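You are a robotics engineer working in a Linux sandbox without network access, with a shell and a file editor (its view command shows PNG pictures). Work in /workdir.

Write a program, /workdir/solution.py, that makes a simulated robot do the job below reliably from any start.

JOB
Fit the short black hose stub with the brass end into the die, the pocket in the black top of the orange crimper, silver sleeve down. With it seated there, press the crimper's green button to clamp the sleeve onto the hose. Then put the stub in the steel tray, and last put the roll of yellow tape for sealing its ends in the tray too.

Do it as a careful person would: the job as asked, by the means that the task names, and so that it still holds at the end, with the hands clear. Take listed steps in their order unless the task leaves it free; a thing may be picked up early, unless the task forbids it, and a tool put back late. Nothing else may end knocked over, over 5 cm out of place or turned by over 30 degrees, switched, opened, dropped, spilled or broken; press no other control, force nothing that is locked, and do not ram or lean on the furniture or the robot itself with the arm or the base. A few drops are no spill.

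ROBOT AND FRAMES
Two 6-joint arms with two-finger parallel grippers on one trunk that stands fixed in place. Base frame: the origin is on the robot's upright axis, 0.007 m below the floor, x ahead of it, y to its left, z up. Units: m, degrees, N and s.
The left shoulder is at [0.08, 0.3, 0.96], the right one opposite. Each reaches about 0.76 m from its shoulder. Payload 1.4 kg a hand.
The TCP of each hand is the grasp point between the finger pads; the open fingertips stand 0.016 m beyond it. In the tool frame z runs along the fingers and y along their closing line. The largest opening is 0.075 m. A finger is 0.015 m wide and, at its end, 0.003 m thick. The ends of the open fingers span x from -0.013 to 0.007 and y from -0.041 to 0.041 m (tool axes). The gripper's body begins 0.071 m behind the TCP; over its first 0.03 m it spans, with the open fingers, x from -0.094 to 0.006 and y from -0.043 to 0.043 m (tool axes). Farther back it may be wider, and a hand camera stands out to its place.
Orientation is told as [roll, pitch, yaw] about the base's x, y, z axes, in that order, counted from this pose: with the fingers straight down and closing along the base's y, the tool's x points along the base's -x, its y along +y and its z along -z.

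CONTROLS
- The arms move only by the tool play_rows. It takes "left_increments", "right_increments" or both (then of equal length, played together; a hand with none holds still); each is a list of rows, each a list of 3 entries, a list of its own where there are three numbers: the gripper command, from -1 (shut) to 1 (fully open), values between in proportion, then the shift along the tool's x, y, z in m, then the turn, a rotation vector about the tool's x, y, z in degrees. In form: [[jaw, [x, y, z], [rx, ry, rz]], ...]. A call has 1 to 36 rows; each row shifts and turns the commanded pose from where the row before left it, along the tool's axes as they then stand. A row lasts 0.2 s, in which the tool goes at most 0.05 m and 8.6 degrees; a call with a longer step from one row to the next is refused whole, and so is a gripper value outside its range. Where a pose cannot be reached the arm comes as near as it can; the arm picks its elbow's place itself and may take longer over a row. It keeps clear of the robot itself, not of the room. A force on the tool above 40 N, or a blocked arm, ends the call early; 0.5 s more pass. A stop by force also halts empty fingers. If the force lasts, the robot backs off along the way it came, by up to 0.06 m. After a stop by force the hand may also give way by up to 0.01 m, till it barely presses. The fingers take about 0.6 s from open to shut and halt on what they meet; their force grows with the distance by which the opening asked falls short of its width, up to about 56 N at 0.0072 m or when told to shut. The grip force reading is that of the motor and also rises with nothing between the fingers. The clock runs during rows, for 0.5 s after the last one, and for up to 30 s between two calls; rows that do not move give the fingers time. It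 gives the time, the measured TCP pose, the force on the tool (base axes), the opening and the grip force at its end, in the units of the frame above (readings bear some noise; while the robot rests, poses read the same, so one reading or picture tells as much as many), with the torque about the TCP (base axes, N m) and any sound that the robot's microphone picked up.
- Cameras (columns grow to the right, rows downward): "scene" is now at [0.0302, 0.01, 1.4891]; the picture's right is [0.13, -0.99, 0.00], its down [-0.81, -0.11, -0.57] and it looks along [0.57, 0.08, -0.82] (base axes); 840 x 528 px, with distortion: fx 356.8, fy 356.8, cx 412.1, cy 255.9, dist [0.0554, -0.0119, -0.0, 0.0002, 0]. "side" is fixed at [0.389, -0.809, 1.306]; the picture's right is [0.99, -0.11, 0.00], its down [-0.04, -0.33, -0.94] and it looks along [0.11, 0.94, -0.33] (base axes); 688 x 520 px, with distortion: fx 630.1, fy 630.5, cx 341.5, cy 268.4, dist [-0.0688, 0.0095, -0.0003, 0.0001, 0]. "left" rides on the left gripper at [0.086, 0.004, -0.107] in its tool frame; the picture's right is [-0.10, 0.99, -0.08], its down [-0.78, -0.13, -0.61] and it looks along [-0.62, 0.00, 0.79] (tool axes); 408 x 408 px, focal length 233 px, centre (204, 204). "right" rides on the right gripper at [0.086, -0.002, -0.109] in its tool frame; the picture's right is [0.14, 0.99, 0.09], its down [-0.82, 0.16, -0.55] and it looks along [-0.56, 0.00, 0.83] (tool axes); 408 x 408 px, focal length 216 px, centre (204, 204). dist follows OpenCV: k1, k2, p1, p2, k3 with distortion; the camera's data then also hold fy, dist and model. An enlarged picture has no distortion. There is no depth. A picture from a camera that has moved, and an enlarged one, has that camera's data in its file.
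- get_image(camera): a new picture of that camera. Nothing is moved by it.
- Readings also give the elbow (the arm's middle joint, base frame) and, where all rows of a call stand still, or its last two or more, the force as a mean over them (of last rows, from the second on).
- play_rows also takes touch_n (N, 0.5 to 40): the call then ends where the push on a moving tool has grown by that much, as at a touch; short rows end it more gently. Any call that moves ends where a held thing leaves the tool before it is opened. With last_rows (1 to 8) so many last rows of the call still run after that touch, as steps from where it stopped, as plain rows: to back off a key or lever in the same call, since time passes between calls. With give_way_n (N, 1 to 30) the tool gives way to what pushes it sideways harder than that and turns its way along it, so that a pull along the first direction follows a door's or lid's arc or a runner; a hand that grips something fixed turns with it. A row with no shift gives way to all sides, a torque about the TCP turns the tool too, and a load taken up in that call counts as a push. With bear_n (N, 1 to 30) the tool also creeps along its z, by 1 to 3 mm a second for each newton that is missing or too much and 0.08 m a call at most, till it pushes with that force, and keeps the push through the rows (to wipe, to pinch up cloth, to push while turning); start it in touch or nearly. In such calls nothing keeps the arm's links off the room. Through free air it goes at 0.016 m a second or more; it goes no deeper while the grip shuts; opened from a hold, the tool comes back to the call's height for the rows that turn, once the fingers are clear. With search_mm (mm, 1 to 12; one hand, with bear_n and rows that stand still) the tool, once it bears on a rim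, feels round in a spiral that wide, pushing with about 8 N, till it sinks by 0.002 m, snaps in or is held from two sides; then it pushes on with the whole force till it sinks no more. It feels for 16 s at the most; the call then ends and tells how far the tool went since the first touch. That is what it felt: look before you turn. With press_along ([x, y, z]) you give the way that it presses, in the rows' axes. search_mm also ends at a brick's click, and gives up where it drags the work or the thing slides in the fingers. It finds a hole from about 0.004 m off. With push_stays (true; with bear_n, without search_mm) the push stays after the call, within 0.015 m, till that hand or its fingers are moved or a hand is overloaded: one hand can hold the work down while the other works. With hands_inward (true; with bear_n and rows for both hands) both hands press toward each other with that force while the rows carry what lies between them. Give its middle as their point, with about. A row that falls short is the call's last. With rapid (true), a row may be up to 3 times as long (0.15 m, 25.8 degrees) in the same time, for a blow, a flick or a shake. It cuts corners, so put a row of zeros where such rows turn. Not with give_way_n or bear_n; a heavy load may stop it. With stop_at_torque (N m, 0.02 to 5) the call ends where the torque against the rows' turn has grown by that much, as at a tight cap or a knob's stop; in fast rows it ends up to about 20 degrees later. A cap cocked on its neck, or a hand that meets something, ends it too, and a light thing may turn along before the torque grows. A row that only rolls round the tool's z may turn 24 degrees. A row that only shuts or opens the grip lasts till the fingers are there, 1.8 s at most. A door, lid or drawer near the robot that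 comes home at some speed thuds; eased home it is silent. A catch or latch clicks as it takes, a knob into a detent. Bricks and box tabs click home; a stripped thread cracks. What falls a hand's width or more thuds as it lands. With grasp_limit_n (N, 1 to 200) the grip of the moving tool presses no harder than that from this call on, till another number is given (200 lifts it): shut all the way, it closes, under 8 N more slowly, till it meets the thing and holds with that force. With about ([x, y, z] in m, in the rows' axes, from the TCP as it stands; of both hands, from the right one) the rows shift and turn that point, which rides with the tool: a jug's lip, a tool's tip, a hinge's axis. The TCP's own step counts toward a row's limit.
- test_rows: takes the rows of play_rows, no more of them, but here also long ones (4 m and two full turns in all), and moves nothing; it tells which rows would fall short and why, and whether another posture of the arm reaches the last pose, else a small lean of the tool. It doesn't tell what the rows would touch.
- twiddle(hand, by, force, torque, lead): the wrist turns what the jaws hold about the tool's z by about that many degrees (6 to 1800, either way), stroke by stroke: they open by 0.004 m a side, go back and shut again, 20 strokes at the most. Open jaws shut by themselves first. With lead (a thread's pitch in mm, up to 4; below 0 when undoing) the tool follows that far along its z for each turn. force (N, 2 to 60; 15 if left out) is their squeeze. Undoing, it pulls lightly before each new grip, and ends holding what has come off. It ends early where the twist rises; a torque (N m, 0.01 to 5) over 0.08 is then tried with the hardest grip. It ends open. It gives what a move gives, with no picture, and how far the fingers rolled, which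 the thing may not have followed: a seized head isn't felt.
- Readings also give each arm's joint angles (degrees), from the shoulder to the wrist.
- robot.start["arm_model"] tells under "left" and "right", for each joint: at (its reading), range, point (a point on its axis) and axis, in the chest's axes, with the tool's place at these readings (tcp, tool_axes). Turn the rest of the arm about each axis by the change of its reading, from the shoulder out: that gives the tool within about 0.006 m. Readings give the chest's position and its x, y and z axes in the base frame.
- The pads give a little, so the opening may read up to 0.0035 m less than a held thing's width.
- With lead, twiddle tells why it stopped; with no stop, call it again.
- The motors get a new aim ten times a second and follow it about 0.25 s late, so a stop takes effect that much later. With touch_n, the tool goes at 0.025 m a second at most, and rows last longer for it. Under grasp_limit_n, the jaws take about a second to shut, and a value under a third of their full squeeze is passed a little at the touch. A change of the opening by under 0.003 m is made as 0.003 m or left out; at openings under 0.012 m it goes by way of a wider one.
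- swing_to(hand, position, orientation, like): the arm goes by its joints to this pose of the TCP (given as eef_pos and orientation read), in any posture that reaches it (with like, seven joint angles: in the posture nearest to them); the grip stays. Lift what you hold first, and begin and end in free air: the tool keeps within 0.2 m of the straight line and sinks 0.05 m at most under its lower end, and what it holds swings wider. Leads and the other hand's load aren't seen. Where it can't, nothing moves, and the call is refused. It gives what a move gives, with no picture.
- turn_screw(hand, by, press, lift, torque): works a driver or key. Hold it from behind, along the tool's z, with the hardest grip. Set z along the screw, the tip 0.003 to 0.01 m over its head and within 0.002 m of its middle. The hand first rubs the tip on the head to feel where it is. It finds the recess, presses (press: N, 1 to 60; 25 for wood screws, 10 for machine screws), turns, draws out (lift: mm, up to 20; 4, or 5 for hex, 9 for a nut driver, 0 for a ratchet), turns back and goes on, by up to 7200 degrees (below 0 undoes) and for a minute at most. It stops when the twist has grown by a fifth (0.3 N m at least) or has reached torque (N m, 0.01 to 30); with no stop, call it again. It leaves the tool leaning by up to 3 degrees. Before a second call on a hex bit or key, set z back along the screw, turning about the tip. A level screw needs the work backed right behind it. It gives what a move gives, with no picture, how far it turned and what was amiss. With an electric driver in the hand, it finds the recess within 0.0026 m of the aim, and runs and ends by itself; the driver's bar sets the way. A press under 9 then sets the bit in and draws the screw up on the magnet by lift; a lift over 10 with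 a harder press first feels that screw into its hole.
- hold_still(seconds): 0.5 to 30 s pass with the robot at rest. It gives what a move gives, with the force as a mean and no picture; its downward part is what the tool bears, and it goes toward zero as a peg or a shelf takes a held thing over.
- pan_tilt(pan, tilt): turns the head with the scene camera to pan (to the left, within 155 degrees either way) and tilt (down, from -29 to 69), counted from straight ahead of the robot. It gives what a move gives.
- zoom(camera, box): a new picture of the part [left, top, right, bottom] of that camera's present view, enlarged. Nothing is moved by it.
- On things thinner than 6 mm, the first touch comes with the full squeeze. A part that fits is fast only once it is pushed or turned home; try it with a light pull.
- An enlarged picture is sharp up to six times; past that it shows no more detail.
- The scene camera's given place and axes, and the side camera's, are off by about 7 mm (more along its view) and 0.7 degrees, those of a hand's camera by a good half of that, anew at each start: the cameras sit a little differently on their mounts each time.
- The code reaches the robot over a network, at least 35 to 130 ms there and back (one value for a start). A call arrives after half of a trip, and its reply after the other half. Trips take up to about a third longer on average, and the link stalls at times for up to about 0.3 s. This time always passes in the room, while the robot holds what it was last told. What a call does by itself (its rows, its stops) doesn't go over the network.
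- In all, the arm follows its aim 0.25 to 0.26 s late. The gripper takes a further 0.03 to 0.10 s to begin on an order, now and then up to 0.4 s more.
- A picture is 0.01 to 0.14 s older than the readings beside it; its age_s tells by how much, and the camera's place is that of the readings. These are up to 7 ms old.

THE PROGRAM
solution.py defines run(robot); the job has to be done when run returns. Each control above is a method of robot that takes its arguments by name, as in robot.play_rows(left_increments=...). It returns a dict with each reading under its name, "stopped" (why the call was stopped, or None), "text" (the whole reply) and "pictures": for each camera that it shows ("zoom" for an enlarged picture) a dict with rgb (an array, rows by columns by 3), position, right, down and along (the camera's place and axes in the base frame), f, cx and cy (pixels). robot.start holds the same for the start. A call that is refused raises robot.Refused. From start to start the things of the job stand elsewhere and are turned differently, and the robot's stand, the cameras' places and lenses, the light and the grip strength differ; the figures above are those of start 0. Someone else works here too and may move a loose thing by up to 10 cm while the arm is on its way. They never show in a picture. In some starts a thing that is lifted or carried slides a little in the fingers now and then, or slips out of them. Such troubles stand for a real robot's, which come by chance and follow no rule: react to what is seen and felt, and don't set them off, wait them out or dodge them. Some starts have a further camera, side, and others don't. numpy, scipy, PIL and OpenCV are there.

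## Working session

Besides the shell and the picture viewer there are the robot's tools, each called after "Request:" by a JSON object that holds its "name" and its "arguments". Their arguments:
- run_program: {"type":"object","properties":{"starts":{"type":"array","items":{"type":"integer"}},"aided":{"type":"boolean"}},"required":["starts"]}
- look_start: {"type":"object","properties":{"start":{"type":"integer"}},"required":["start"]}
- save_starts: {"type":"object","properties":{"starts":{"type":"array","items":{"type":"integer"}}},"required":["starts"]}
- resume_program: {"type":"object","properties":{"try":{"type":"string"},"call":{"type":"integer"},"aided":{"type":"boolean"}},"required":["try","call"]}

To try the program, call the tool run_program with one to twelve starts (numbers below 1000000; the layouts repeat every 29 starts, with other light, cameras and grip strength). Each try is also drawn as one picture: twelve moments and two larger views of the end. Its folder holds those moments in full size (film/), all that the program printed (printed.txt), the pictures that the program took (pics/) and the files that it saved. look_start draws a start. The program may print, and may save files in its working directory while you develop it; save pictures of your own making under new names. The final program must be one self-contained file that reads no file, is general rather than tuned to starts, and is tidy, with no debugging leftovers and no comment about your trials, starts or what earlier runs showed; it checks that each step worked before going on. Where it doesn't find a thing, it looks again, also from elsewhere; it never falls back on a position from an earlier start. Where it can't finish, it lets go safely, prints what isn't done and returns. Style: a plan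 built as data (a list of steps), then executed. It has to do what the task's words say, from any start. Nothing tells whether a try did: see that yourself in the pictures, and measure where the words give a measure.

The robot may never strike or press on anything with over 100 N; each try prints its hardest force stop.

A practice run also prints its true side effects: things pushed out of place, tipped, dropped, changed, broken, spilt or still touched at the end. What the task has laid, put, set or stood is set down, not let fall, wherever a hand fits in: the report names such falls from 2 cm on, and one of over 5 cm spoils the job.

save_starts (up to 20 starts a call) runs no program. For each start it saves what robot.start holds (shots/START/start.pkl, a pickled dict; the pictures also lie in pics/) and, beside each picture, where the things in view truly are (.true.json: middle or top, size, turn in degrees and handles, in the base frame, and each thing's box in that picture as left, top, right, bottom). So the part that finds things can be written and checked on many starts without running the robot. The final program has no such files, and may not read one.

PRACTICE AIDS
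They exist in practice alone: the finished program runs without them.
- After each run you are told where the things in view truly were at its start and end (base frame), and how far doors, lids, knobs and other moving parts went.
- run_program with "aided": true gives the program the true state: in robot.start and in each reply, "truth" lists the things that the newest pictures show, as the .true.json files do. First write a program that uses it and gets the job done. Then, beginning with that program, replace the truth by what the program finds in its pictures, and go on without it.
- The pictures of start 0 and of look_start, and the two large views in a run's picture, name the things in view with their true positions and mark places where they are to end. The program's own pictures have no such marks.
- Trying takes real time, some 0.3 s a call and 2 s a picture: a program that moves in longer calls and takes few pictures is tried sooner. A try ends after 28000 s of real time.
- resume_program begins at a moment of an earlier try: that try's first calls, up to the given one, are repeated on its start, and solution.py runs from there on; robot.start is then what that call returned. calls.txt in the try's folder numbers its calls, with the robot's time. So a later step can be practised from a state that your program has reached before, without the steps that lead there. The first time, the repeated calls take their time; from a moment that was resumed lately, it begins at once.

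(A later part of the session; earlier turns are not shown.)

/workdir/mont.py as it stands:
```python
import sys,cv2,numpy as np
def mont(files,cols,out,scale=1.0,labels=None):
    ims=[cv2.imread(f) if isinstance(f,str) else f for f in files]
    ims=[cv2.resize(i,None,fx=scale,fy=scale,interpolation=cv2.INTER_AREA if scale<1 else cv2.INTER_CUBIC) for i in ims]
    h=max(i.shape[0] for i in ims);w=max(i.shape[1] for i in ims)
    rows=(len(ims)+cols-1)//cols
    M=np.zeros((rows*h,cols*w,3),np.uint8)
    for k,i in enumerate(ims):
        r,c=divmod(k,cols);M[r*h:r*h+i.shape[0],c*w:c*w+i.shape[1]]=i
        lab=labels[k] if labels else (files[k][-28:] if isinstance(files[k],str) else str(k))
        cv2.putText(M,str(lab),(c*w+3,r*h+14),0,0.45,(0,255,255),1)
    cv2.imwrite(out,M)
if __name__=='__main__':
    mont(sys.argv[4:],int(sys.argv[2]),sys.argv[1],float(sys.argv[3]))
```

```bash
cd /workdir && cat src/g_robot.py src/gg_room.py
```

```text
# --------------------------------------------------------------------- robot

JOINT_FRICTION = np.array([0.15, 0.45, 0.45, 0.4, 0.3, 0.2])
ERROR_SPREAD = np.array([0.7, 0.8, 0.8, 3.5, 2.5, 3.5, 0.03, 0.03, 0.03, 0.3, 0.3, 0.3])


class Link:
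    """The robot's controls, with its newest readings."""

    def __init__(self, robot):
        self.robot, self.state = robot, robot.start

    def call(self, control, **arguments):
        try:
            reply = getattr(self.robot, control)(**arguments)
        except self.robot.Refused as refusal:
            raise Trouble(f"{control} was refused: {refusal}") from None
        if "left_eef_pos" in reply:
            self.state = reply
        return reply

    def picture(self, camera, whole, points, margin):
        """A new picture; given points, enlarged round them as they lie in the view whole."""
        if points is None:
            return View(self.call("get_image", camera=camera)["pictures"][camera])
        pixels = np.clip(whole.pixels(np.reshape(points, (-1, 3))), 0, whole.size)
        low, high = pixels.min(0), pixels.max(0)
        size = whole.size * np.clip(((high - low + 2 * margin * whole.f) / whole.size).max(), 1 / 6, 1)
        corner = np.clip((low + high - size) / 2, 0, whole.size - size)
        part = [int(v) for v in np.r_[corner, corner + size]]
        return View(self.call("zoom", camera=camera, box=part)["pictures"]["zoom"])


class Head:
    """The scene camera, with the correction of its mount."""

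    def __init__(self, link):
        self.link = link
        self.correction = Pose(np.zeros(3), np.eye(3))
        self.whole = View(link.robot.start["pictures"]["scene"])
        self.aim = None

    def turn_to(self, pan, tilt):
        self.aim = pan, tilt
        self.link.call("pan_tilt", pan=pan, tilt=tilt)
        self.link.call("hold_still", seconds=0.5)
        return self.look()

    def look(self, points=None, margin=0.03):
        self.whole.pose = self.whole.given @ self.correction
        view = self.link.picture("scene", self.whole, points, margin)
        view.pose = view.given @ self.correction
        if points is None:
            self.whole = view
        return view


class Arm:
    """One arm and its camera. Poses are true ones; self.error links them to the readings."""

    def __init__(self, link, hand):
        start = link.robot.start
        self.link, self.hand = link, hand
        self.base = flat(start["arm_model"][hand]["point"][0]) + start["chest position"]
        self.side = np.sign(self.base[1])
        self.error = np.zeros(12)    # joint offsets, shift of the base, turn of the camera
        self.command = self.reading()
        self.aim = self.joints()
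        self.sag, self.heading = np.zeros(6), np.zeros(6)
        self.jaw = 1.0
        self.whole = View(start["pictures"][hand])
        self.mount = self.given_mount = self.reading().inverse() @ self.whole.given
        self.sightings = []
        self.kind, self.load = None, None    # what is held, and its pose in the tool frame

    def reading(self):
        angles = Rotation.from_euler("xyz", self.link.state[f"{self.hand}_orientation"], degrees=True)
        return Pose(self.link.state[f"{self.hand}_eef_pos"], angles.as_matrix() @ FINGERS_DOWN)

    def opening(self):
        return self.link.state[f"{self.hand}_gripper_width"]

    def holds(self):
        """Whether the hand still has its load; one that has lost it forgets it."""
        if self.opening() < 0.009:
            self.load = None
        return self.load is not None

    def joints(self, reading=None):
        return inverse((reading or self.reading()).shifted(-self.base))[0]

    def pose_at(self, joints, error=None):
        error = self.error if error is None else error
        return forward(joints + error[:6]).shifted(self.base + error[6:9])

    def camera_at(self, joints, error):
        return self.pose_at(joints, error) @ Pose(np.zeros(3), turn(error[9:])) @ self.mount

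    def pose(self):
        return self.pose_at(self.joints())

    def solve(self, pose):
        joints, reach = inverse(pose.shifted(-self.base - self.error[6:9]))
        return joints - self.error[:6], reach

    def spare_reach(self, pose):
        """About how far a pose lies within the arm's reach and its joints' ranges."""
        joints, reach = self.solve(pose)
        return min(reach, 0.003 * min(np.delete(joints - JOINT_LOW, 2).min(), (JOINT_HIGH - joints).min()))

    def nearest(self, pose):
        return self.pose_at(np.clip(self.solve(pose)[0], JOINT_LOW, JOINT_HIGH))

    def aimed(self):
        return self.pose_at(self.aim)

    def facing(self, point):
        return bearing(point - self.base - self.error[6:9])

    def look(self, points=None, margin=0.12):
        self.whole.pose = self.camera_at(self.joints(), self.error)
        view = self.link.picture(self.hand, self.whole, points, margin)
        view.joints = self.joints(view.given @ self.given_mount.inverse())
        view.pose = self.camera_at(view.joints, self.error)
        return view

    def learn(self, view, spot):
        """Refit the errors of the readings, given a view whose pose is true round spot."""
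        self.sightings.append((view.joints, view.pose, spot))
        rest = self.joints(Pose(self.base + [0.28, 0, -0.06], FINGERS_DOWN))

        def misses(error):
            parts = [error / ERROR_SPREAD, (self.pose_at(rest, error).p - self.pose_at(rest, 0 * error).p) / 0.007]
            for joints, true, point in self.sightings:
                camera = self.camera_at(joints, error)
                parts += [(camera.into(point) - true.into(point)) / 0.0015, turn_vector(camera.R @ true.R.T) / 0.4]
            return np.concatenate(parts)

        self.error = least_squares(misses, self.error, x_scale=ERROR_SPREAD, loss="soft_l1", f_scale=2.5).x

    def send(self, poses, **options):
        """Play commanded poses as rows; False where the robot stopped or fell short."""
        rows, ends = [], []
        for start, end in zip([self.command] + poses, poses):
            twist = turn_vector(start.R.T @ end.R)
            count = 1 + int(max(norm(end.p - start.p) / 0.049, norm(twist) / 8.5))
            for k in range(count):
                shift = (end.p - start.p) / count
                rows.append([self.jaw, (shift @ start.R @ turn(twist * k / count)).tolist(), (twist / count).tolist()])
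                ends.append(Pose(start.p + shift * (k + 1), start.R @ turn(twist * (k + 1) / count)))
        for k in range(0, len(rows), 36):
            reply = self.link.call("play_rows", **{f"{self.hand}_increments": rows[k:k + 36]}, **options)
            self.command = ends[k:k + 36][-1]
            if reply["stopped"] or "out of reach" in reply["text"]:
                self.command, self.aim = self.reading(), self.joints()
                self.sag, self.heading = np.zeros(6), np.zeros(6)
                return False
        return True

    def follow(self, path, **options):
        """Pass through true poses, leading each joint by its friction and its sag."""
        poses = []
        for pose in path:
            joints = np.clip(self.solve(pose)[0], JOINT_LOW, JOINT_HIGH)
            self.heading = np.clip(self.heading + (joints - self.aim) / 0.15, -1, 1)
            self.aim = joints
            led = np.clip(joints + self.sag + JOINT_FRICTION * self.heading, JOINT_LOW - 1, JOINT_HIGH + 1)
            poses.append(forward(np.maximum(led, [-180, -180, 19, -180, -180, -180])).shifted(self.base))
        return self.send(poses + poses[-1:], **options)

    def slide(self, goal, step=0.02, **options):
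        """Go in a straight line."""
        start = self.aimed()
        twist = turn_vector(start.R.T @ goal.R)
        count = 1 + int(max(norm(goal.p - start.p) / step, norm(twist) / 6))
        return self.follow([Pose(start.p + (goal.p - start.p) * t, start.R @ turn(twist * t))
                            for t in np.arange(1, count + 1) / count], **options)

    def arc(self, start, goal):
        """Poses along an eased arc round the arm's upright axis."""
        def terms(pose):
            q = self.solve(pose)[0] + self.error[:6]
            out = pose.p - self.base
            return np.array([bearing(out), norm(out[:2]), out[2], q[0], q[1] + q[2] + q[3], q[4], q[5]])

        a, b = terms(start), terms(goal)
        count = 2 + int(max(norm(goal.p - start.p) / 0.035, np.abs(b - a)[3:].sum() / 9,
                            norm(turn_vector(start.R.T @ goal.R)) / 6))
        path = []
        for t in np.arange(1, count + 1) / count:
            way, out, up, swing, dip, aside, roll = a + (b - a) * (t - 0.05 * np.sin(2 * np.pi * t))
            path.append(Pose(self.base + rot("z", way) @ [out, 0, up], forward([swing, 0, 0, dip, aside, roll]).R))
        return path

    def travel(self, *goals):
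        """Go through free air by way of these poses."""
        stations = [self.aimed(), *goals]
        if not self.follow([pose for a, b in zip(stations, goals) for pose in self.arc(a, b)]):
            raise Trouble(f"the {self.hand} arm was stopped on its way")

    def settle(self, tolerance=0.0015, rounds=4):
        """Work off what the soft joints still lack to the pose that was aimed at."""
        goal = self.aimed()
        for _ in range(rounds):
            now = self.pose()
            if norm(goal.p - now.p) < tolerance and norm(turn_vector(goal.R @ now.R.T)) < 600 * tolerance:
                break
            miss = self.aim - self.joints()
            if self.aim[2] < 32:    # nearly stretched: the elbow hardly moves the hand
                miss += np.array([0, 0.49, -1, 0.51, 0, 0]) * (miss[2] - np.clip(miss[2], -0.7, 0.7))
            self.heading = np.clip(self.heading + miss / 0.3, -1, 1)
            self.sag = np.clip(self.sag + 0.8 * miss, -4, 4)
            self.follow([goal])

    def go(self, goal, step=0.02, tolerance=0.0015):
        if not self.slide(goal, step):
            raise Trouble(f"the {self.hand} arm was stopped on its way")
        self.settle(tolerance)

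    def grip(self, opening, force=200):
        """Set the fingers and wait till they rest; gives their opening."""
        self.jaw = float(np.clip(2 * opening / FULL_OPENING - 1, -1, 1))
        for k in range(4):
            before = self.opening()
            self.send([self.command], grasp_limit_n=force)
            if abs(self.opening() - opening) < 0.001 or (k and abs(self.opening() - before) < 0.0007):
                break
        return self.opening()


# ------------------------------------------------------------- keeping clear

def lattice(low, high, step=0.015):
    """Points on the faces of a box."""
    ticks = [np.linspace(a, b, 2 + int((b - a) / step)) for a, b in zip(low, high)]
    points = np.stack(np.meshgrid(*ticks), -1).reshape(-1, 3)
    return np.unique(points[((points == low) | (points == high)).any(1)], axis=0)


TIP_SHAPE = np.vstack([lattice([-0.007, 0, 0.016], [0.007, 0.003, 0.016]),
                       lattice([-0.016, 0, 0.002], [0.007, 0.005, 0.002])])
FINGER_SHAPE = np.vstack([lattice([back, 0, z], [0.007, thick, z]) for z, back, thick in
                          ((-0.014, -0.027, 0.008), (-0.03, -0.036, 0.015),
                           (-0.047, -0.048, 0.022), (-0.065, -0.06, 0.028))])
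BODY_SHAPE = np.vstack([lattice([-0.094, -0.045, -0.101], [0.006, 0.045, -0.071], 0.02),
                        lattice([-0.079, -0.035, -0.2], [-0.009, 0.035, -0.125], 0.04)])
CAMERA_SHAPE = lattice([0.076, -0.018, -0.138], [0.114, 0.018, -0.098], 0.02)


def both_fingers(finger, opening):
    finger = finger + [0, opening / 2, 0]
    return np.vstack([finger, finger * [1, -1, 1]])


def fingertips(opening):
    return both_fingers(TIP_SHAPE, opening)


def hand_shapes(arm, opening):
    """Points in the tool frame for each part of a hand and its load, with the room that it should have."""
    shapes = [(fingertips(opening), 0.008), (both_fingers(FINGER_SHAPE, opening), 0.014),
              (BODY_SHAPE, 0.02), (CAMERA_SHAPE, 0.024)]
    if arm.load is not None:
        shapes.append((arm.load.out(arm.kind.shape), 0.014))
    return shapes


def hide_hand(view, arm):
    for points, _ in hand_shapes(arm, arm.opening())[1:4]:
        view.hide(arm.pose().out(points))


class Room:
    """The bench and boxes (frame, lowest corner, highest corner) round the things on it."""

    def __init__(self, bench, boxes):
        self.bench = bench
        self.axes = np.array([frame.R for frame, _, _ in boxes])
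        self.middles = np.array([[frame.out(np.add(low, high) / 2)] for frame, low, high in boxes])
        self.halves = np.array([[np.subtract(high, low) / 2] for _, low, high in boxes])

    def gaps(self, points):
        """Distance of each box from the nearest of these points (below 0: inside it)."""
        over = np.abs((points - self.middles) @ self.axes) - self.halves
        return (norm(np.maximum(over, 0)) + np.minimum(over.max(-1), 0)).min(1)

    def leeway(self, shapes, pose):
        """Each gap round a hand, as a share of the room that it should have."""
        shares = [self.gaps(pose.out(points)) / room for points, room in shapes]
        shares += [[(pose.out(points)[:, 2].min() - self.bench) / room] for points, room in shapes[1:4]]
        return np.concatenate(shares)


Choice = collections.namedtuple("Choice", "pose cost")


def choose_pose(arm, room, opening, option, bounds, least_leeway=0.0):
    """The best pose from option(*values), or None if none will do, with its cost.

    An option gives the pose, any poses that have to follow from it, and its drawback.
    """
    shapes = hand_shapes(arm, opening)

    def cost(values):
        *poses, drawback = option(*values)
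        reaches = np.array([arm.spare_reach(pose) for pose in poses])
        if reaches.min() < -0.02:
            return 500 - 100 * reaches.min()
        shares = np.concatenate([reaches / 0.012, *(room.leeway(shapes, pose) for pose in poses)])
        return drawback + (np.maximum(1 - shares, 0) ** 2).sum() + 20 * np.maximum(0.1 - shares, 0).sum()

    for seed in range(3):
        found = differential_evolution(cost, bounds, seed=seed, popsize=25, maxiter=30 + 20 * seed,
                                       tol=0, atol=0.01, polish=False)
        pose = option(*found.x)[0]
        if arm.spare_reach(pose) > -0.001 and room.leeway(shapes, pose).min() > least_leeway:
            return Choice(pose, found.fun)
    return Choice(None, np.inf)


def move(arm, room, goal):
    """Go to a pose by the lowest way that keeps the hand and its load well clear of things."""
    start, shapes = arm.aimed(), hand_shapes(arm, arm.opening())
    best, best_leeway = None, -np.inf
    for height in room.bench + np.array([0.0, 0.12, 0.16, 0.2, 0.24, 0.28, 0.33]):
        stations = [start, *(pose.shifted(UP * (height - pose.p[2]))
                             for pose in (start, goal) if pose.p[2] < height), goal]
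        path = [arm.nearest(pose) for a, b in zip(stations, stations[1:]) for pose in arm.arc(a, b)]
        leeway = min(room.leeway(shapes, pose).min()
                     - 2 * min(norm(pose.p - start.p), norm(pose.p - goal.p), 0.08) / 0.08 for pose in path)
        if leeway > best_leeway + 0.05:
            best, best_leeway = stations, leeway
        if leeway > 0:
            break
    arm.travel(*best[1:])
```

```bash
cd /workdir && cat src/c_crimper.py src/d_stub.py src/f_arm.py
```

```text
# ------------------------------------------------------------------- crimper
# Its frame: origin on the bench under the die, x into its front face, z up.

DIE_FLOOR = 0.060
DIE_RIM = 0.095
BUTTON_FACE = np.array([-0.105, -0.100, 0.036])


class Solid:
    """A convex part of the crimper."""

    def __init__(self, corners, orange):
        self.corners, self.orange = np.array(corners), orange
        self.faces = np.unique(ConvexHull(self.corners).equations.round(7), axis=0)

    def hit(self, eye, rays):
        """Distance along each ray to the part, infinite where it misses."""
        rate = rays @ self.faces[:, :3].T + 1e-12
        cut = -(self.faces[:, :3] @ eye + self.faces[:, 3]) / rate
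        near = np.where(rate < 0, cut, 0).max(-1)
        return np.where(near < np.where(rate > 0, cut, np.inf).min(-1), near, np.inf)


def box(low, high, bevel):
    middle, half = (np.array(high) + low) / 2, (np.array(high) - low) / 2
    return [middle + np.array(signs) * (half - bevel * (1 - keep))
            for signs in itertools.product((-1, 1), repeat=3) for keep in np.eye(3)]


def drum(ends, height, radius):
    angles = np.linspace(0, 2 * np.pi, 24, endpoint=False)
    return [[radius * np.cos(a), y, height + radius * np.sin(a)] for a in angles for y in ends]


CRIMPER = [
    Solid(box([-0.0905, -0.190, 0.008], [0.0885, 0.190, 0.060], 0.004), True),
    Solid(box([-0.0455, -0.191, 0.058], [0.0455, -0.0865, 0.080], 0.002), True),
    Solid(drum([-0.1905, -0.086], 0.100, 0.040), True),
    Solid(box([-0.050, -0.0855, 0.060], [0.050, 0.1195, 0.094], 0.002), False),
    Solid(box([-0.091, -0.0095, 0.020], [-0.090, 0.1495, 0.047], 0.0), False),
]


def first_hit(eye, rays):
    """Index of the crimper part that each ray meets (-1: none), and its distance."""
    hits = np.array([part.hit(eye, rays) for part in CRIMPER])
    return np.where(np.isfinite(hits.min(0)), hits.argmin(0), -1), hits.min(0)


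def parts_at(view, crimper, pixels):
    return first_hit(crimper.into(view.pose.p), view.rays(pixels) @ crimper.R)[0]


def is_orange(parts):
    return np.array([part.orange for part in CRIMPER] + [False])[parts]


def orange_of(view):
    """How much each pixel is the crimper's paint, from 0 to 1."""
    r, g, b = cv2.split(blur(view.rgb, 0.8))
    chroma = np.clip(np.minimum(r - b, 2.2 * (r - g)), 0, None)
    paint = (chroma > 0.6 * r) & (chroma > 50)
    level = np.percentile(chroma[paint], 60) if paint.sum() > 50 else 150.0
    return np.clip((chroma / level - 0.25) / 0.55, 0, 1).astype(np.float32)


def crimper_outline(view, crimper):
    """Points on the visible borders of the paint, with picture normals that leave it."""
    points, normals, owners = [], [], []
    for index, part in enumerate(CRIMPER):
        corners = crimper.out(part.corners)
        corners = corners[view.depth(corners) > 0.01]
        if len(corners) < 4:
            continue
        ring = corners[cv2.convexHull(view.pixels(corners).astype(np.float32), returnPoints=False)[:, 0]]
        for a, b in zip(ring, np.roll(ring, -1, 0)):
            count = int(norm(b - a) / 0.005)
            along = unit(view.pixels(b) - view.pixels(a))
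            points += [a + (b - a) * (k + 0.5) / count for k in range(count)]
            normals += [[along[1], -along[0]]] * count
            owners += [index] * count
    points, normals = np.reshape(points, (-1, 3)), np.reshape(normals, (-1, 2))
    pixels = view.pixels(points)
    inner, outer = (parts_at(view, crimper, pixels + side * normals) for side in (-1.0, 2.5))
    keep = (inner == owners) & (is_orange(inner) != is_orange(outer)) & view.inside(pixels, 4)
    return points[keep], (normals * np.where(is_orange(inner), 1, -1)[:, None])[keep]


def align_to_crimper(view, crimper, shift=0.012, angle=4.0):
    """Correct view.pose by the crimper's outline; gives the share of the outline that fits."""
    orange, start = orange_of(view), view.pose
    step = int(view.size[0] // 100)
    drawn = is_orange(parts_at(view, crimper, view.grid(step))).astype(np.float32)
    if drawn.sum() < 50:
        return 0.0
    pad = int(view.f * np.radians(2.2 * angle) / step) + 2
    seen = np.pad(orange[::step, ::step] - 0.4, pad)
    best = cv2.minMaxLoc(cv2.matchTemplate(seen, drawn - 0.7 * blur(drawn, 3), cv2.TM_CCORR))[3]
    middle = view.grid(step)[drawn > 0].mean(0)
    swing = np.cross(view.rays(middle + (np.array(best) - pad) * step), view.rays(middle))

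    def moved(x):
        return Pose(start.p + x[:3], turn(x[3:]) @ start.R)

    x = np.r_[0, 0, 0, np.degrees(swing)]
    for reach in (24, 16, 10, 6, 4, 3):
        view.pose = moved(x)
        points, normals = crimper_outline(view, crimper)
        if len(points) < 40:
            break
        pixels = view.pixels(points)
        offset, strength = falling_edges(orange, pixels, normals, reach)
        found = strength > 0.15
        if found.sum() < 30:
            break
        goal = pixels + normals * offset[:, None]

        def misses(x):
            return ((view.pixels(points, moved(x)) - goal) * normals).sum(1)[found]

        x = robust_fit(misses, x, [shift] * 3 + [angle] * 3, reach / 6)
    else:
        view.pose = moved(x)
        return (np.abs(misses(x)) < 1.3).sum() / len(points)
    view.pose = start
    return 0.0


def guess_crimper(view, bench):
    """Rough pose of the crimper from its green button and the paint round it, or None."""
    orange = orange_of(view)
    r, g, b = cv2.split(blur(view.rgb, 0.8))
    best, best_score = None, 0.3
    for blob in blobs(g - np.maximum(r, b) > 0.25 * g + 6, 8):
        middle = blob.mean(0)
        ring = middle + 0.028 * view.f * np.array([[-1, 0], [1, 0], [-0.7, -0.7], [0, -1], [0.7, -0.7]])
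        if sample(orange, ring).mean() < 0.4:
            continue
        face = view.at_height(middle, bench + BUTTON_FACE[2])
        for yaw in range(-40, 41, 4):
            pose = Pose(face - rot("z", yaw) @ BUTTON_FACE, rot("z", yaw))
            points, normals = crimper_outline(view, pose)
            if len(points) < 100:
                continue
            pixels = view.pixels(points)
            score = (sample(orange, pixels - 4 * normals) - sample(orange, pixels + 4 * normals)).mean()
            if score > best_score:
                best, best_score = pose, score
    return best


def jaw_travel(before, after, crimper):
    """How far the jaw has gone toward the die between two pictures."""
    cell, span = 0.0005, 70
    track = crimper.out([[[x, y, DIE_RIM - 0.002] for x in (-0.008, -0.006, 0.006, 0.008)]
                         for y in np.arange(-0.064, -0.01, cell)])
    old, new = (view.tones(view.pixels(track), 1.5).mean((1, 2)) for view in (before, after))
    return cell * np.argmin([np.abs(new[k:k + span] - old[:span]).sum() for k in range(len(new) - span)])


# ----------------------------------------------------------------- hose stub
# Its frame: origin at the sleeve's end, z toward the brass end.

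STUB_LENGTH = 0.150
STUB_RADIUS = 0.012
SLEEVE_END, SLEEVE_RADIUS = 0.036, 0.0115
BRASS_START, BRASS_RADIUS = 0.1275, 0.0112
HOSE_RADIUS = 0.0085


def along_stub(stub, distance):
    return stub.p + np.multiply.outer(distance, stub.R[:, 2])


def lean_of(stub):
    return np.degrees(np.arccos(np.clip(stub.R[2, 2], -1, 1)))


def brassiness(rgb):
    r, g, b = np.moveaxis(rgb, -1, 0)
    hue = (g - b) / np.maximum(r - b, 1)
    return np.clip(((r - b) / (r + 10) - 0.25) / 0.3, 0, 1) * np.clip((hue - 0.2) / 0.15, 0, 1)


def blackness(rgb):
    high, low = rgb.max(-1), rgb.min(-1)
    return np.clip((130 - high) / 60, 0, 1) * np.clip((45 - (high - low)) / 20, 0, 1)


def stub_score(view, feet, axes, width):
    """How well stubs with these feet and axes match a picture, from 0 to 1."""
    eye = view.pose.p - feet
    eye_level = (eye * axes).sum(1)
    near = unit(eye - axes * eye_level[:, None])[:, None]
    feet, axes = feet[:, None], axes[:, None]
    side = np.cross(axes, near)

    def surface(level, toward, aside):
        return feet + axes * level[..., None] + near * toward[..., None] + side * aside[..., None]

    def flanks(start, end, radius, count):
        level, sign = np.repeat(np.linspace(start, end, count), 2), np.tile([-1.0, 1.0], count)
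        return view.contrast(surface(level, 0 * sign, radius * sign), side * sign[:, None], width)

    def rim(level, from_above, from_below):
        radius = np.where(eye_level > level, from_above, from_below)[:, None]
        angle = np.radians([-35, -12, 12, 35])
        points = surface(np.full(4, level), radius * np.cos(angle), radius * np.sin(angle))
        return view.contrast(points, axes, width)[0].mean(1)

    def face(start, end, radius, count):
        level, angle = np.repeat(np.linspace(start, end, count), 2), np.tile([-0.6, 0.6], count)
        return view.colours(surface(level, radius * np.cos(angle), radius * np.sin(angle)))

    hose, lighter = flanks(SLEEVE_END + 0.008, BRASS_START - 0.008, HOSE_RADIUS, 10)
    black = blackness(face(SLEEVE_END + 0.008, BRASS_START - 0.008, HOSE_RADIUS, 6)).mean(1)
    nut = face(BRASS_START + 0.004, STUB_LENGTH - 0.004, BRASS_RADIUS, 3)
    brass = np.maximum(brassiness(nut), np.clip((nut[..., 1] - 225) / 30, 0, 0.8)).mean(1)
    wrong_end = brassiness(face(0.018, SLEEVE_END - 0.004, SLEEVE_RADIUS, 2)).mean(1) * (axes[:, 0, 2] < 0.5)
    edges = (0.36 * (hose * np.where(lighter, 1, 0.4)).mean(1)
             + 0.14 * flanks(BRASS_START + 0.004, STUB_LENGTH - 0.004, BRASS_RADIUS, 3)[0].mean(1)
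             + 0.08 * flanks(0.005, SLEEVE_END - 0.003, SLEEVE_RADIUS, 4)[0].mean(1)
             + 0.16 * rim(BRASS_START, BRASS_RADIUS, BRASS_RADIUS)
             + 0.10 * rim(STUB_LENGTH, -BRASS_RADIUS, BRASS_RADIUS)
             + 0.12 * rim(SLEEVE_END, HOSE_RADIUS, SLEEVE_RADIUS)
             + 0.04 * rim(0.0, SLEEVE_RADIUS, -SLEEVE_RADIUS))
    return (0.85 * edges + 0.15 * brass) * (0.4 + 0.6 * black) * (1 - 0.3 * wrong_end ** 2)


def fit_stub(views, guess, shift, lean):
    """The stub's pose near a guess (shift: along base x, y, z), and its score in each view."""
    middle = along_stub(guess, STUB_LENGTH / 2)

    def place(x):
        axes = unit(guess.R[:, 2] + np.radians(x[:, 3:]) @ guess.R[:, :2].T)
        return middle + x[:, :3] - axes * STUB_LENGTH / 2, axes

    def score(x, width):
        return sum(stub_score(view, *place(x), width) for view in views)

    best, _ = search(score, np.r_[shift * np.ones(3), lean, lean], 0.004, 0.0006)
    feet, axes = place(best[None])
    stub = Pose(feet[0], turn_between(guess.R[:, 2], axes[0]) @ guess.R)
    return stub, [stub_score(view, feet, axes, 0.001)[0] for view in views]


def stub_likenesses(view, crimper):
    """Poses of the stub that match the dark streaks of one picture; their depth is still open."""
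    level, bench = (SLEEVE_END + BRASS_START) / 2, crimper.p[2]
    breadth = 2 * HOSE_RADIUS * view.f / view.depth(view.at_height(view.size / 2, bench))
    tone = np.log(blur(view.rgb, 1.0).max(-1) + TONE_FLOOR)
    disc = cv2.getStructuringElement(cv2.MORPH_ELLIPSE, (2 * int(breadth) + 1,) * 2)
    streaks = blur(cv2.morphologyEx(tone, cv2.MORPH_BLACKHAT, disc) * blackness(view.rgb), breadth / 4)
    pixels = view.grid(breadth / 2.5).reshape(-1, 2)
    x, y, _ = crimper.into(view.at_height(pixels, bench + 0.05)).T
    pixels = pixels[(np.abs(x + 0.1) < 0.3) & (np.abs(y - 0.1) < 0.55)]
    pixels = pixels[np.argsort(-sample(streaks, pixels))[:1200]]
    lying = [rot("z", yaw)[:, 0] for yaw in range(0, 360, 12)]
    likenesses = []
    for height, ways in ((level + 0.02, [UP]), (STUB_RADIUS, lying)):
        axes = np.tile(ways, (len(pixels), 1))
        feet = np.repeat(view.at_height(pixels, bench + height), len(ways), 0) - axes * level
        scores = stub_score(view, feet, axes, 0.004)
        for _ in range(3):
            best = scores.argmax()
            stub, (score,) = fit_stub([view], axis_pose(feet[best], axes[best]), 0.008, 8.0)
            if score > 0.4:
                likenesses.append((stub, score))
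            scores[norm(feet - feet[best]) < 0.04] = 0
    return [stub for stub, _ in sorted(likenesses, key=lambda likeness: -likeness[1])]


def find_stub(first, second, likeness, bench):
    """A likeness from the first view at the depth that the second bears out best, and its scores."""
    offset = along_stub(likeness, STUB_LENGTH / 2) - first.pose.p
    ray = unit(offset)
    scales = ((bench + np.arange(0.005, 0.17, 0.003) - first.pose.p[2]) / offset[2])[:, None]
    across = scales * (likeness.R[:, 2] - ray * (likeness.R[:, 2] @ ray))
    inward = np.sqrt(np.maximum(1 - norm(across) ** 2, 0))[:, None] * ray
    axes = unit(np.vstack([across + inward, across - inward]))
    feet = np.tile(first.pose.p + scales * offset, (2, 1)) - axes * STUB_LENGTH / 2
    best = stub_score(second, feet, axes, 0.005).argmax()
    return fit_stub([first, second], axis_pose(feet[best], axes[best]), 0.007, 6.0)


# ---------------------------------------------------------------- kinematics

UPPER_ARM = 0.264
FOREARM = np.array([0.245, 0.0, 0.060])
SHOULDER_LINK = np.array([0.020, 0.0, 0.0])
WRIST_LINK = np.array([0.074, 0.0, 0.0])
TOOL_LINK = np.array([0.044, 0.0, 0.1663])
JOINT_LOW = np.array([-140, -80, 17, -86, -86, -115])
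JOINT_HIGH = np.array([140, 112, 166, 86, 86, 115])
FULL_OPENING = 0.075
FINGERTIP = 0.016
FINGER_OUTLINE = np.array([
    [-0.0295, 0.0002, -0.020], [-0.0226, 0.0002, -0.008], [-0.0143, 0.0002, 0.004],
    [-0.0046, 0.0002, 0.014], [0.007, 0.0002, 0.014], [0.007, 0.0026, 0.014],
    [0.007, 0.0058, -0.004], [0.007, 0.0078, -0.014], [0.007, 0.0146, -0.030]])


def forward(q):
    """Tool pose for six joint angles, from the arm's upright axis at shoulder height."""
    R = rot("z", q[0])
    p = R @ SHOULDER_LINK
    for angle, link in ((q[1], UP * UPPER_ARM), (q[2] - 90, FOREARM), (q[3], WRIST_LINK)):
        R = R @ rot("y", angle)
        p = p + R @ link
    R = R @ rot("z", q[4]) @ rot("x", q[5]) @ rot("y", 90)
    return Pose(p + R @ TOOL_LINK, R)


def inverse(pose):
    """Joint angles for a tool pose, and the reach that is left (below 0: too far)."""
    wrist = pose.out(-TOOL_LINK)
    swing = bearing(wrist)
    wrist, fingers = rot("z", -swing) @ wrist, rot("z", -swing) @ pose.R[:, 2]
    dip = np.degrees(np.arctan2(-fingers[2], fingers[0]))
    aside = np.degrees(np.arcsin(np.clip(fingers[1], -1, 1)))
    out, _, up = wrist - rot("y", dip) @ WRIST_LINK - SHOULDER_LINK
    span, lower = np.hypot(out, up), norm(FOREARM)
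    bend = np.arccos(np.clip((span ** 2 - UPPER_ARM ** 2 - lower ** 2) / (2 * UPPER_ARM * lower), -1, 0.995))
    lift = np.degrees(np.arctan2(out, up) - np.arctan2(lower * np.sin(bend), UPPER_ARM + lower * np.cos(bend)))
    elbow = np.degrees(bend + np.arctan2(FOREARM[2], FOREARM[0]))
    rest = (rot("z", swing) @ rot("y", dip) @ rot("z", aside)).T @ pose.R @ rot("y", -90)
    roll = np.degrees(np.arctan2(rest[2, 1], rest[1, 1]))
    return np.array([swing, lift, elbow, dip - lift - elbow + 90, aside, roll]), UPPER_ARM + lower - span


def fit_mount(view, opening):
    """A hand camera's true pose in the tool frame (given as view.pose), from the open fingers."""
    corners = FINGER_OUTLINE + [0, opening / 2, 0]
    points, ways = [], []
    for side in (1, -1):
        for a, b in zip(corners * [1, side, 1], corners[1:] * [1, side, 1]):
            count = 2 + int(norm(b - a) / 0.004)
            points += [a + (b - a) * (k + 0.5) / count for k in range(count)]
            ways += [(b - a) * side] * count
    points = np.array(points)
    outward = unit(np.cross(ways, points - view.pose.p))

    def score(x, width):
        strength, lighter = view.contrast(points - (x @ view.pose.R.T)[:, None], outward, width)
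        return (strength * np.where(lighter, 1, -0.3)).mean(1)

    shift, value = search(score, np.array([0.0035, 0.0035, 0.005]), 0.002, 0.0004, pull=0.001)
    return view.pose.shifted(view.pose.R @ shift), value
```

```bash
cd /workdir && cat devwrap.py dev.py mk.sh ed.py; ls runs runs/017*
```

```text
# ======================= development wrapper (not part of the final program)
import pickle, time as _time, traceback as _tb
np.set_printoptions(precision=1, suppress=True, linewidth=200)
import builtins as _b
_out=open('dev.txt','w')
def dp(*a): _b.print(*a,file=_out,flush=True)
def print(*a): dp(*a); (_b.print(*a) if not str(a[0]).startswith(('Done:','   ')) else None)
class D:
    log=[]; n=0; depth=0; truth={}; job=None; cases=[]; robot=None
def _strip(r): return {k:v for k,v in r.items() if k!='pictures'}
_call=Link.call
def _logcall(self,control,**a):
    try: r=_call(self,control,**a)
    except Trouble as e: print('REFUSED',e); raise
    D.n+=1
    for p in (r.get('pictures') or {}).values(): p['number']=D.n
    for t in r.get('truth') or []: D.truth[t['name']]=t
    D.log.append((D.n,control,a,_strip(r)))
    tx=r.get('text','')
    if r.get('stopped') or 'out of reach' in tx: print(f'   !! call {D.n} {control}:',r.get('stopped'),tx.split('time_s')[0][:300].replace('\n',' '))
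    for line in tx.split('\n'):
        if 'sound' in line.lower() or 'heard' in line.lower(): print(f'   ~~ call {D.n}',line[:200])
    return r
Link.call=_logcall
_vinit=View.__init__
def _vi(self,p): _vinit(self,p); self.number=p.get('number',0)
View.__init__=_vi
_jinit=Job.__init__
def _ji(self,robot):
    _jinit(self,robot); D.job=self
    for t in robot.start.get('truth') or []: D.truth[t['name']]=t
    D.first=dict(D.truth)
Job.__init__=_ji
def _tc():
    T=D.first if 'crimp button' in D.first else D.truth
    if 'crimp button' not in T: return None
    if 'crimp button' not in D.first: D.first=dict(D.truth)
    b=T['crimp button'];y=bearing(b['axis'])
    if 'crimper jaw' in T: y=(y+bearing(np.array(T['crimper jaw']['centre'])-b['centre'])-bearing([.0995,.0653]))/2
    R=rot('z',y);P=Pose(np.array(b['centre'])+R@[.0995,.0997,-.036],R)
    d=D.truth.get('crimper die')
    if d and 'top' in d: P.p[:2]=d['top'][:2]
    return P
def W(name):
    c=_tc()
    if c is None or name not in D.truth or D.job.crimper is None: return np.full(3,np.nan)
    return D.job.crimper.out(c.into(D.truth[name].get('centre',D.truth[name].get('top',[np.nan]*3))))
def _pack(x):
    if isinstance(x,View): return ('view',x.number,x.pose.p,x.pose.R)
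    if isinstance(x,Pose): return ('pose',x.p,x.R)
    if isinstance(x,(list,tuple)): return [_pack(y) for y in x]
    return x
def _wrap(name,report):
    if name not in globals(): return
    f=globals()[name]
    def g(*a,**k):
        if D.depth: return f(*a,**k)
        before=_pack(a);t=_time.process_time();D.depth=1
        try: r=f(*a,**k)
        finally: D.depth=0
        t=_time.process_time()-t
        D.cases.append(dict(name=name,args=before,kw=k,result=_pack(r),n=D.n,crimper=_pack(D.job.crimper),truth={n:(W(n),dict(D.truth[n])) for n in D.truth}))
        print(f'   [{D.n}] {name} {t:.1f}s',report(r,*a));return r
    globals()[name]=g
NSTUB,NTRAY,NTAPE='hydraulic hose stub','parts tray','electrical tape roll'
def _rs(r,*a):
    if r is None: return None
    s=r[0] if isinstance(r,tuple) else r
    if s is None: return r
    return f"score {np.round(r[1],2).tolist() if isinstance(r,tuple) else ''} foot {D.job.crimper.into(s.p)*1e3} lean {lean_of(s):.1f} (true {D.truth.get(NSTUB,{}).get('tilt')}) err {(along_stub(s,.075)-W(NSTUB))*1e3}"
def _rt(name):
    def f(r,*a):
        if r is None or r[0] is None: return r
        p=r[0].p if isinstance(r[0],Pose) else r[0]
        return f"score {np.round(r[1],2)} at {p*1e3} err {(p-W(name))*1e3}"+(f" yaw {bearing(r[0].R[:,0]):.0f}/{D.truth.get(name,{}).get('yaw')}" if isinstance(r[0],Pose) else '')
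    return f
_wrap('fit_mount',lambda r,v,o:f'{r[1]:.2f} {(r[0].p-v.pose.p)*1e3}')
_wrap('align_to_crimper',lambda r,*a:f'{r:.2f}')
_wrap('fit_stub',_rs);_wrap('find_stub',_rs);_wrap('stub_likenesses',lambda r,*a:len(r));_wrap('jaw_travel',lambda r,*a:f"{r*1e3:.1f} true {D.truth.get('crimper jaw',{}).get('now')} tip {(D.job.crimper.into(D.job.right.pose().out(SHUT_TIP))-BUTTON_FACE)*1e3} F {D.job.link.state['right_force']}");_wrap('find_drill_press',lambda r,*a:r and (r[0]*1e3,r[1]*1e3))
for _n in('find_tray','fit_tray'): _wrap(_n,_rt(NTRAY))
for _n in('find_tape','fit_tape'): _wrap(_n,_rt(NTAPE))
STUB.fit=fit_stub;TAPE.fit=fit_tape
_sl=see_load
def see_load(arm):
    r=_sl(arm);print(f'   [{D.n}] slid {r*1e3:.1f} mid',arm.load.out(arm.kind.shape).mean(0)*1e3,'axis',arm.load.R[:,2]*100,'open',arm.opening());return r
def _rp(r,arm,room,opening,*a):
    if r is None: return None
    z=r.R[:,2]
    return f"{arm.hand} pitch {np.degrees(np.arccos(-z[2])):.0f} q {arm.solve(r)[0]} reach {arm.spare_reach(r)*1e3:.0f} leeway {np.sort(room.leeway(hand_shapes(arm,opening),r))[:3]}"
_cp=choose_pose
def choose_pose(*a):
    t=_time.process_time();r=_cp(*a);print(f'   [{D.n}] choose_pose {_time.process_time()-t:.1f}s',_rp(r.pose,*a),'cost %.1f'%r.cost);return r
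_lg=let_go
def let_go(job,arm,*a):
    n=NTAPE if arm.kind is TAPE else NSTUB
    print(f'   [{D.n}] let_go lag',(arm.pose().p-arm.aimed().p)*1e3,'F',D.job.link.state[arm.hand+'_force'],'true height',(W(n)[2]-D.job.bench)*1e3,'tilt',D.truth.get(n,{}).get('tilt'));p=W(n);_lg(job,arm,*a);print('     moved',(W(n)-p)*1e3)
_gr=Arm.grip
def _grip(self,o,*a):
    lag=(self.pose().p-self.aimed().p)*1e3;r=_gr(self,o,*a)
    if o==0: print(f'   [{D.n}] grip {r} lag',lag)
    return r
Arm.grip=_grip
_run=run
def run(robot):
    D.robot=robot
    try: _run(robot)
    finally:
        pickle.dump(dict(log=D.log,cases=D.cases,start=_strip(robot.start)),open('dev.pkl','wb'))
        print('calls',D.n,'time',D.job.link.state['time_s'])
import glob,pickle,json,sys,time
for _f in sorted(glob.glob('/workdir/src/*.py')): exec(compile(open(_f).read(),_f,'exec'))
from mont import mont
np.set_printoptions(precision=4,suppress=True,linewidth=170)
def load(f):
    p={k:(np.array(v) if isinstance(v,list) else v) for k,v in json.load(open(f+'.json')).items()};p['rgb']=cv2.imread(f+'.png')[...,::-1].copy();return p
def truth(s):
    T={}
    for f in glob.glob(f'shots/{s%29}/pics/*.true.json'):
        for x in json.load(open(f))['things']: T[x['name']]=x
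    return T
def true_crimper(s):
    T=truth(s);b=T['crimp button'];y=bearing(b['axis'])
    if 'crimper jaw' in T: y=(y+bearing(np.array(T['crimper jaw']['centre'])-b['centre'])-bearing([.0995,.0653]))/2
    R=rot('z',y);return Pose(np.array(b['centre'])+R@[.0995,.0997,-.036],R)
def logs(r): return pickle.load(open(sorted(glob.glob(f'runs/{r:03d}_*/log.pkl'))[-1],'rb'))
def bgr(v): return np.ascontiguousarray(v.rgb[...,::-1].astype(np.uint8))
def dots(im,px,c=(0,255,0),r=1):
    for p in np.reshape(px,(-1,2)):
        if np.all(np.abs(p)<5000): cv2.circle(im,(int(round(p[0]*8)),int(round(p[1]*8))),int(r*8),c,-1,cv2.LINE_AA,3)
    return im
def readpose(st,h): return Pose(st[h+'_eef_pos'],Rotation.from_euler('xyz',st[h+'_orientation'],degrees=True).as_matrix()@FINGERS_DOWN)
def alllogs(r):
    for f in sorted(glob.glob(f'runs/{r:03d}_*/log.pkl')): yield int(f.split('start')[1].split('/')[0].split('_')[0]),pickle.load(open(f,'rb'))

def rundirs(r): return sorted(glob.glob(f'runs/{r:03d}_*'),key=lambda d:int(d.split('start')[1].split('_')[0]))
import functools
@functools.lru_cache(64)
def devlog(d): return pickle.load(open(d+'/dev.pkl','rb'))
def unpack(x,d):
    if isinstance(x,(tuple,list)) and len(x) and isinstance(x[0],str):
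        if x[0]=='view' and isinstance(x,tuple):
            v=View(load(picfile(d,x[1])[:-4]));v.pose=Pose(x[2],x[3]);v.number=x[1];return v
        if x[0]=='pose' and isinstance(x,tuple): return Pose(x[1],x[2])
    if isinstance(x,list): return [unpack(y,d) for y in x]
    return x
def cases(d,name): return [c for c in devlog(d)['cases'] if c['name']==name]
def snaps(runs,tag):
    for r in runs:
        for d in rundirs(r):
            for c in cases(d,'snap'):
                if c['args'][0]==tag: yield d,unpack(c['args'][1],d),unpack(c['crimper'],d),c['truth']
NSTUB,NTRAY,NTAPE='hydraulic hose stub','parts tray','electrical tape roll'

def picfile(d,n):
    N=[e[0] for e in devlog(d)['log'] if e[1] in('zoom','get_image')]
    F=sorted((f for f in glob.glob(d+'/pics/*.png') if '/000_' not in f),key=lambda f:int(f.split('/')[-1].split('_')[0]))
    return F[N.index(n)]
def draw_stub(im,v,s,c=(0,255,0)):
    side=unit(np.cross(s.R[:,2],v.pose.p-s.p))
    L=[(0,SLEEVE_RADIUS),(SLEEVE_END,SLEEVE_RADIUS),(SLEEVE_END,HOSE_RADIUS),(BRASS_START,HOSE_RADIUS),(BRASS_START,BRASS_RADIUS),(STUB_LENGTH,BRASS_RADIUS)]
    P=[along_stub(s,l)+side*r for l,r in L]+[along_stub(s,l)-side*r for l,r in L[::-1]]
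    cv2.polylines(im,[(np.clip(v.pixels(np.array(P)),-3000,3000)*8).astype(np.int32)],True,c,1,cv2.LINE_AA,3);dots(im,v.pixels(along_stub(s,.14)),(0,0,255),2);return im
def sq(im):
    return im if im.shape[1]<500 else cv2.resize(im[:,156:684],(408,408),interpolation=cv2.INTER_AREA)
def showcases(d,name,ns=None,draw=True):
    A=[]
    for c in cases(d,name):
        if ns and c['n'] not in ns: continue
        a=unpack(c['args'],d);r=unpack(c['result'],d)
        for v in (a[0] if isinstance(a[0],list) else [x for x in a if isinstance(x,View)]):
            im=bgr(v)
            if draw and 'stub' in name: draw_stub(im,v,r[0])
            if draw and 'tape' in name and r[0]: dots(im,v.pixels(r[0].out(TAPE_SHAPE)))
            if draw and 'tray' in name: cv2.polylines(im,[v.pixels(r[0].out(square(UP*TRAY_RIM,np.r_[TRAY_HALF,0]))).astype(np.int32)],True,(0,255,0),1)
            im=sq(im);cv2.putText(im,str(c['n']),(360,14),0,.45,(0,255,255));A.append(im)
    return A
def last(): return sorted(glob.glob('runs/*'))[-1]
#!/bin/sh
cd /workdir; cat src/*.py $1 devwrap.py > solution.py && python3 -m py_compile solution.py && wc -l solution.py
import glob
def rep(old,new,n=1):
    hits=[f for f in sorted(glob.glob('/workdir/src/*.py')) if old in open(f).read()]
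    assert len(hits)==1,(len(hits),old)
    s=open(hits[0]).read();assert n==0 or s.count(old)==n,(s.count(old),old)
    open(hits[0],'w').write(s.replace(old,new))
def repdef(name,new):
    """replace a top-level def/class"""
    import re
    for f in sorted(glob.glob('/workdir/src/*.py')):
        s=open(f).read();m=re.search(r'^(def|class) '+name+r'\b.*?(?=^\n\n\S|\Z)',s,re.S|re.M)
        if m:
            new=new.strip('\n')
            s=s[:m.start()]+new+'\n'+s[m.end():] if new else s[:m.start()]+s[m.end():].lstrip('\n')
            open(f,'w').write(s.rstrip('\n')+'\n');return
    raise KeyError(name)
runs:
002_start11
004_start2
005_start1
005_start10
005_start13
005_start2
005_start3
005_start7
006_start13
006_start2
006_start7
007_start1
007_start6
008_start0
008_start1
008_start2
008_start3
008_start4
008_start5
008_start6
008_start7
008_start8
008_start9
009_start4
010_start10
010_start11
010_start12
010_start13
010_start14
010_start15
010_start16
010_start17
010_start18
011_start4
012_start4
013_start2
014_start2
015_start1
015_start13
015_start16
015_start2
015_start4
015_start9
016_start1
016_start13
016_start2
016_start4
017_start2

runs/017_start2:
calls.txt
dev.pkl
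dev.txt
film
film.png
pics
printed.txt
solution.py
```

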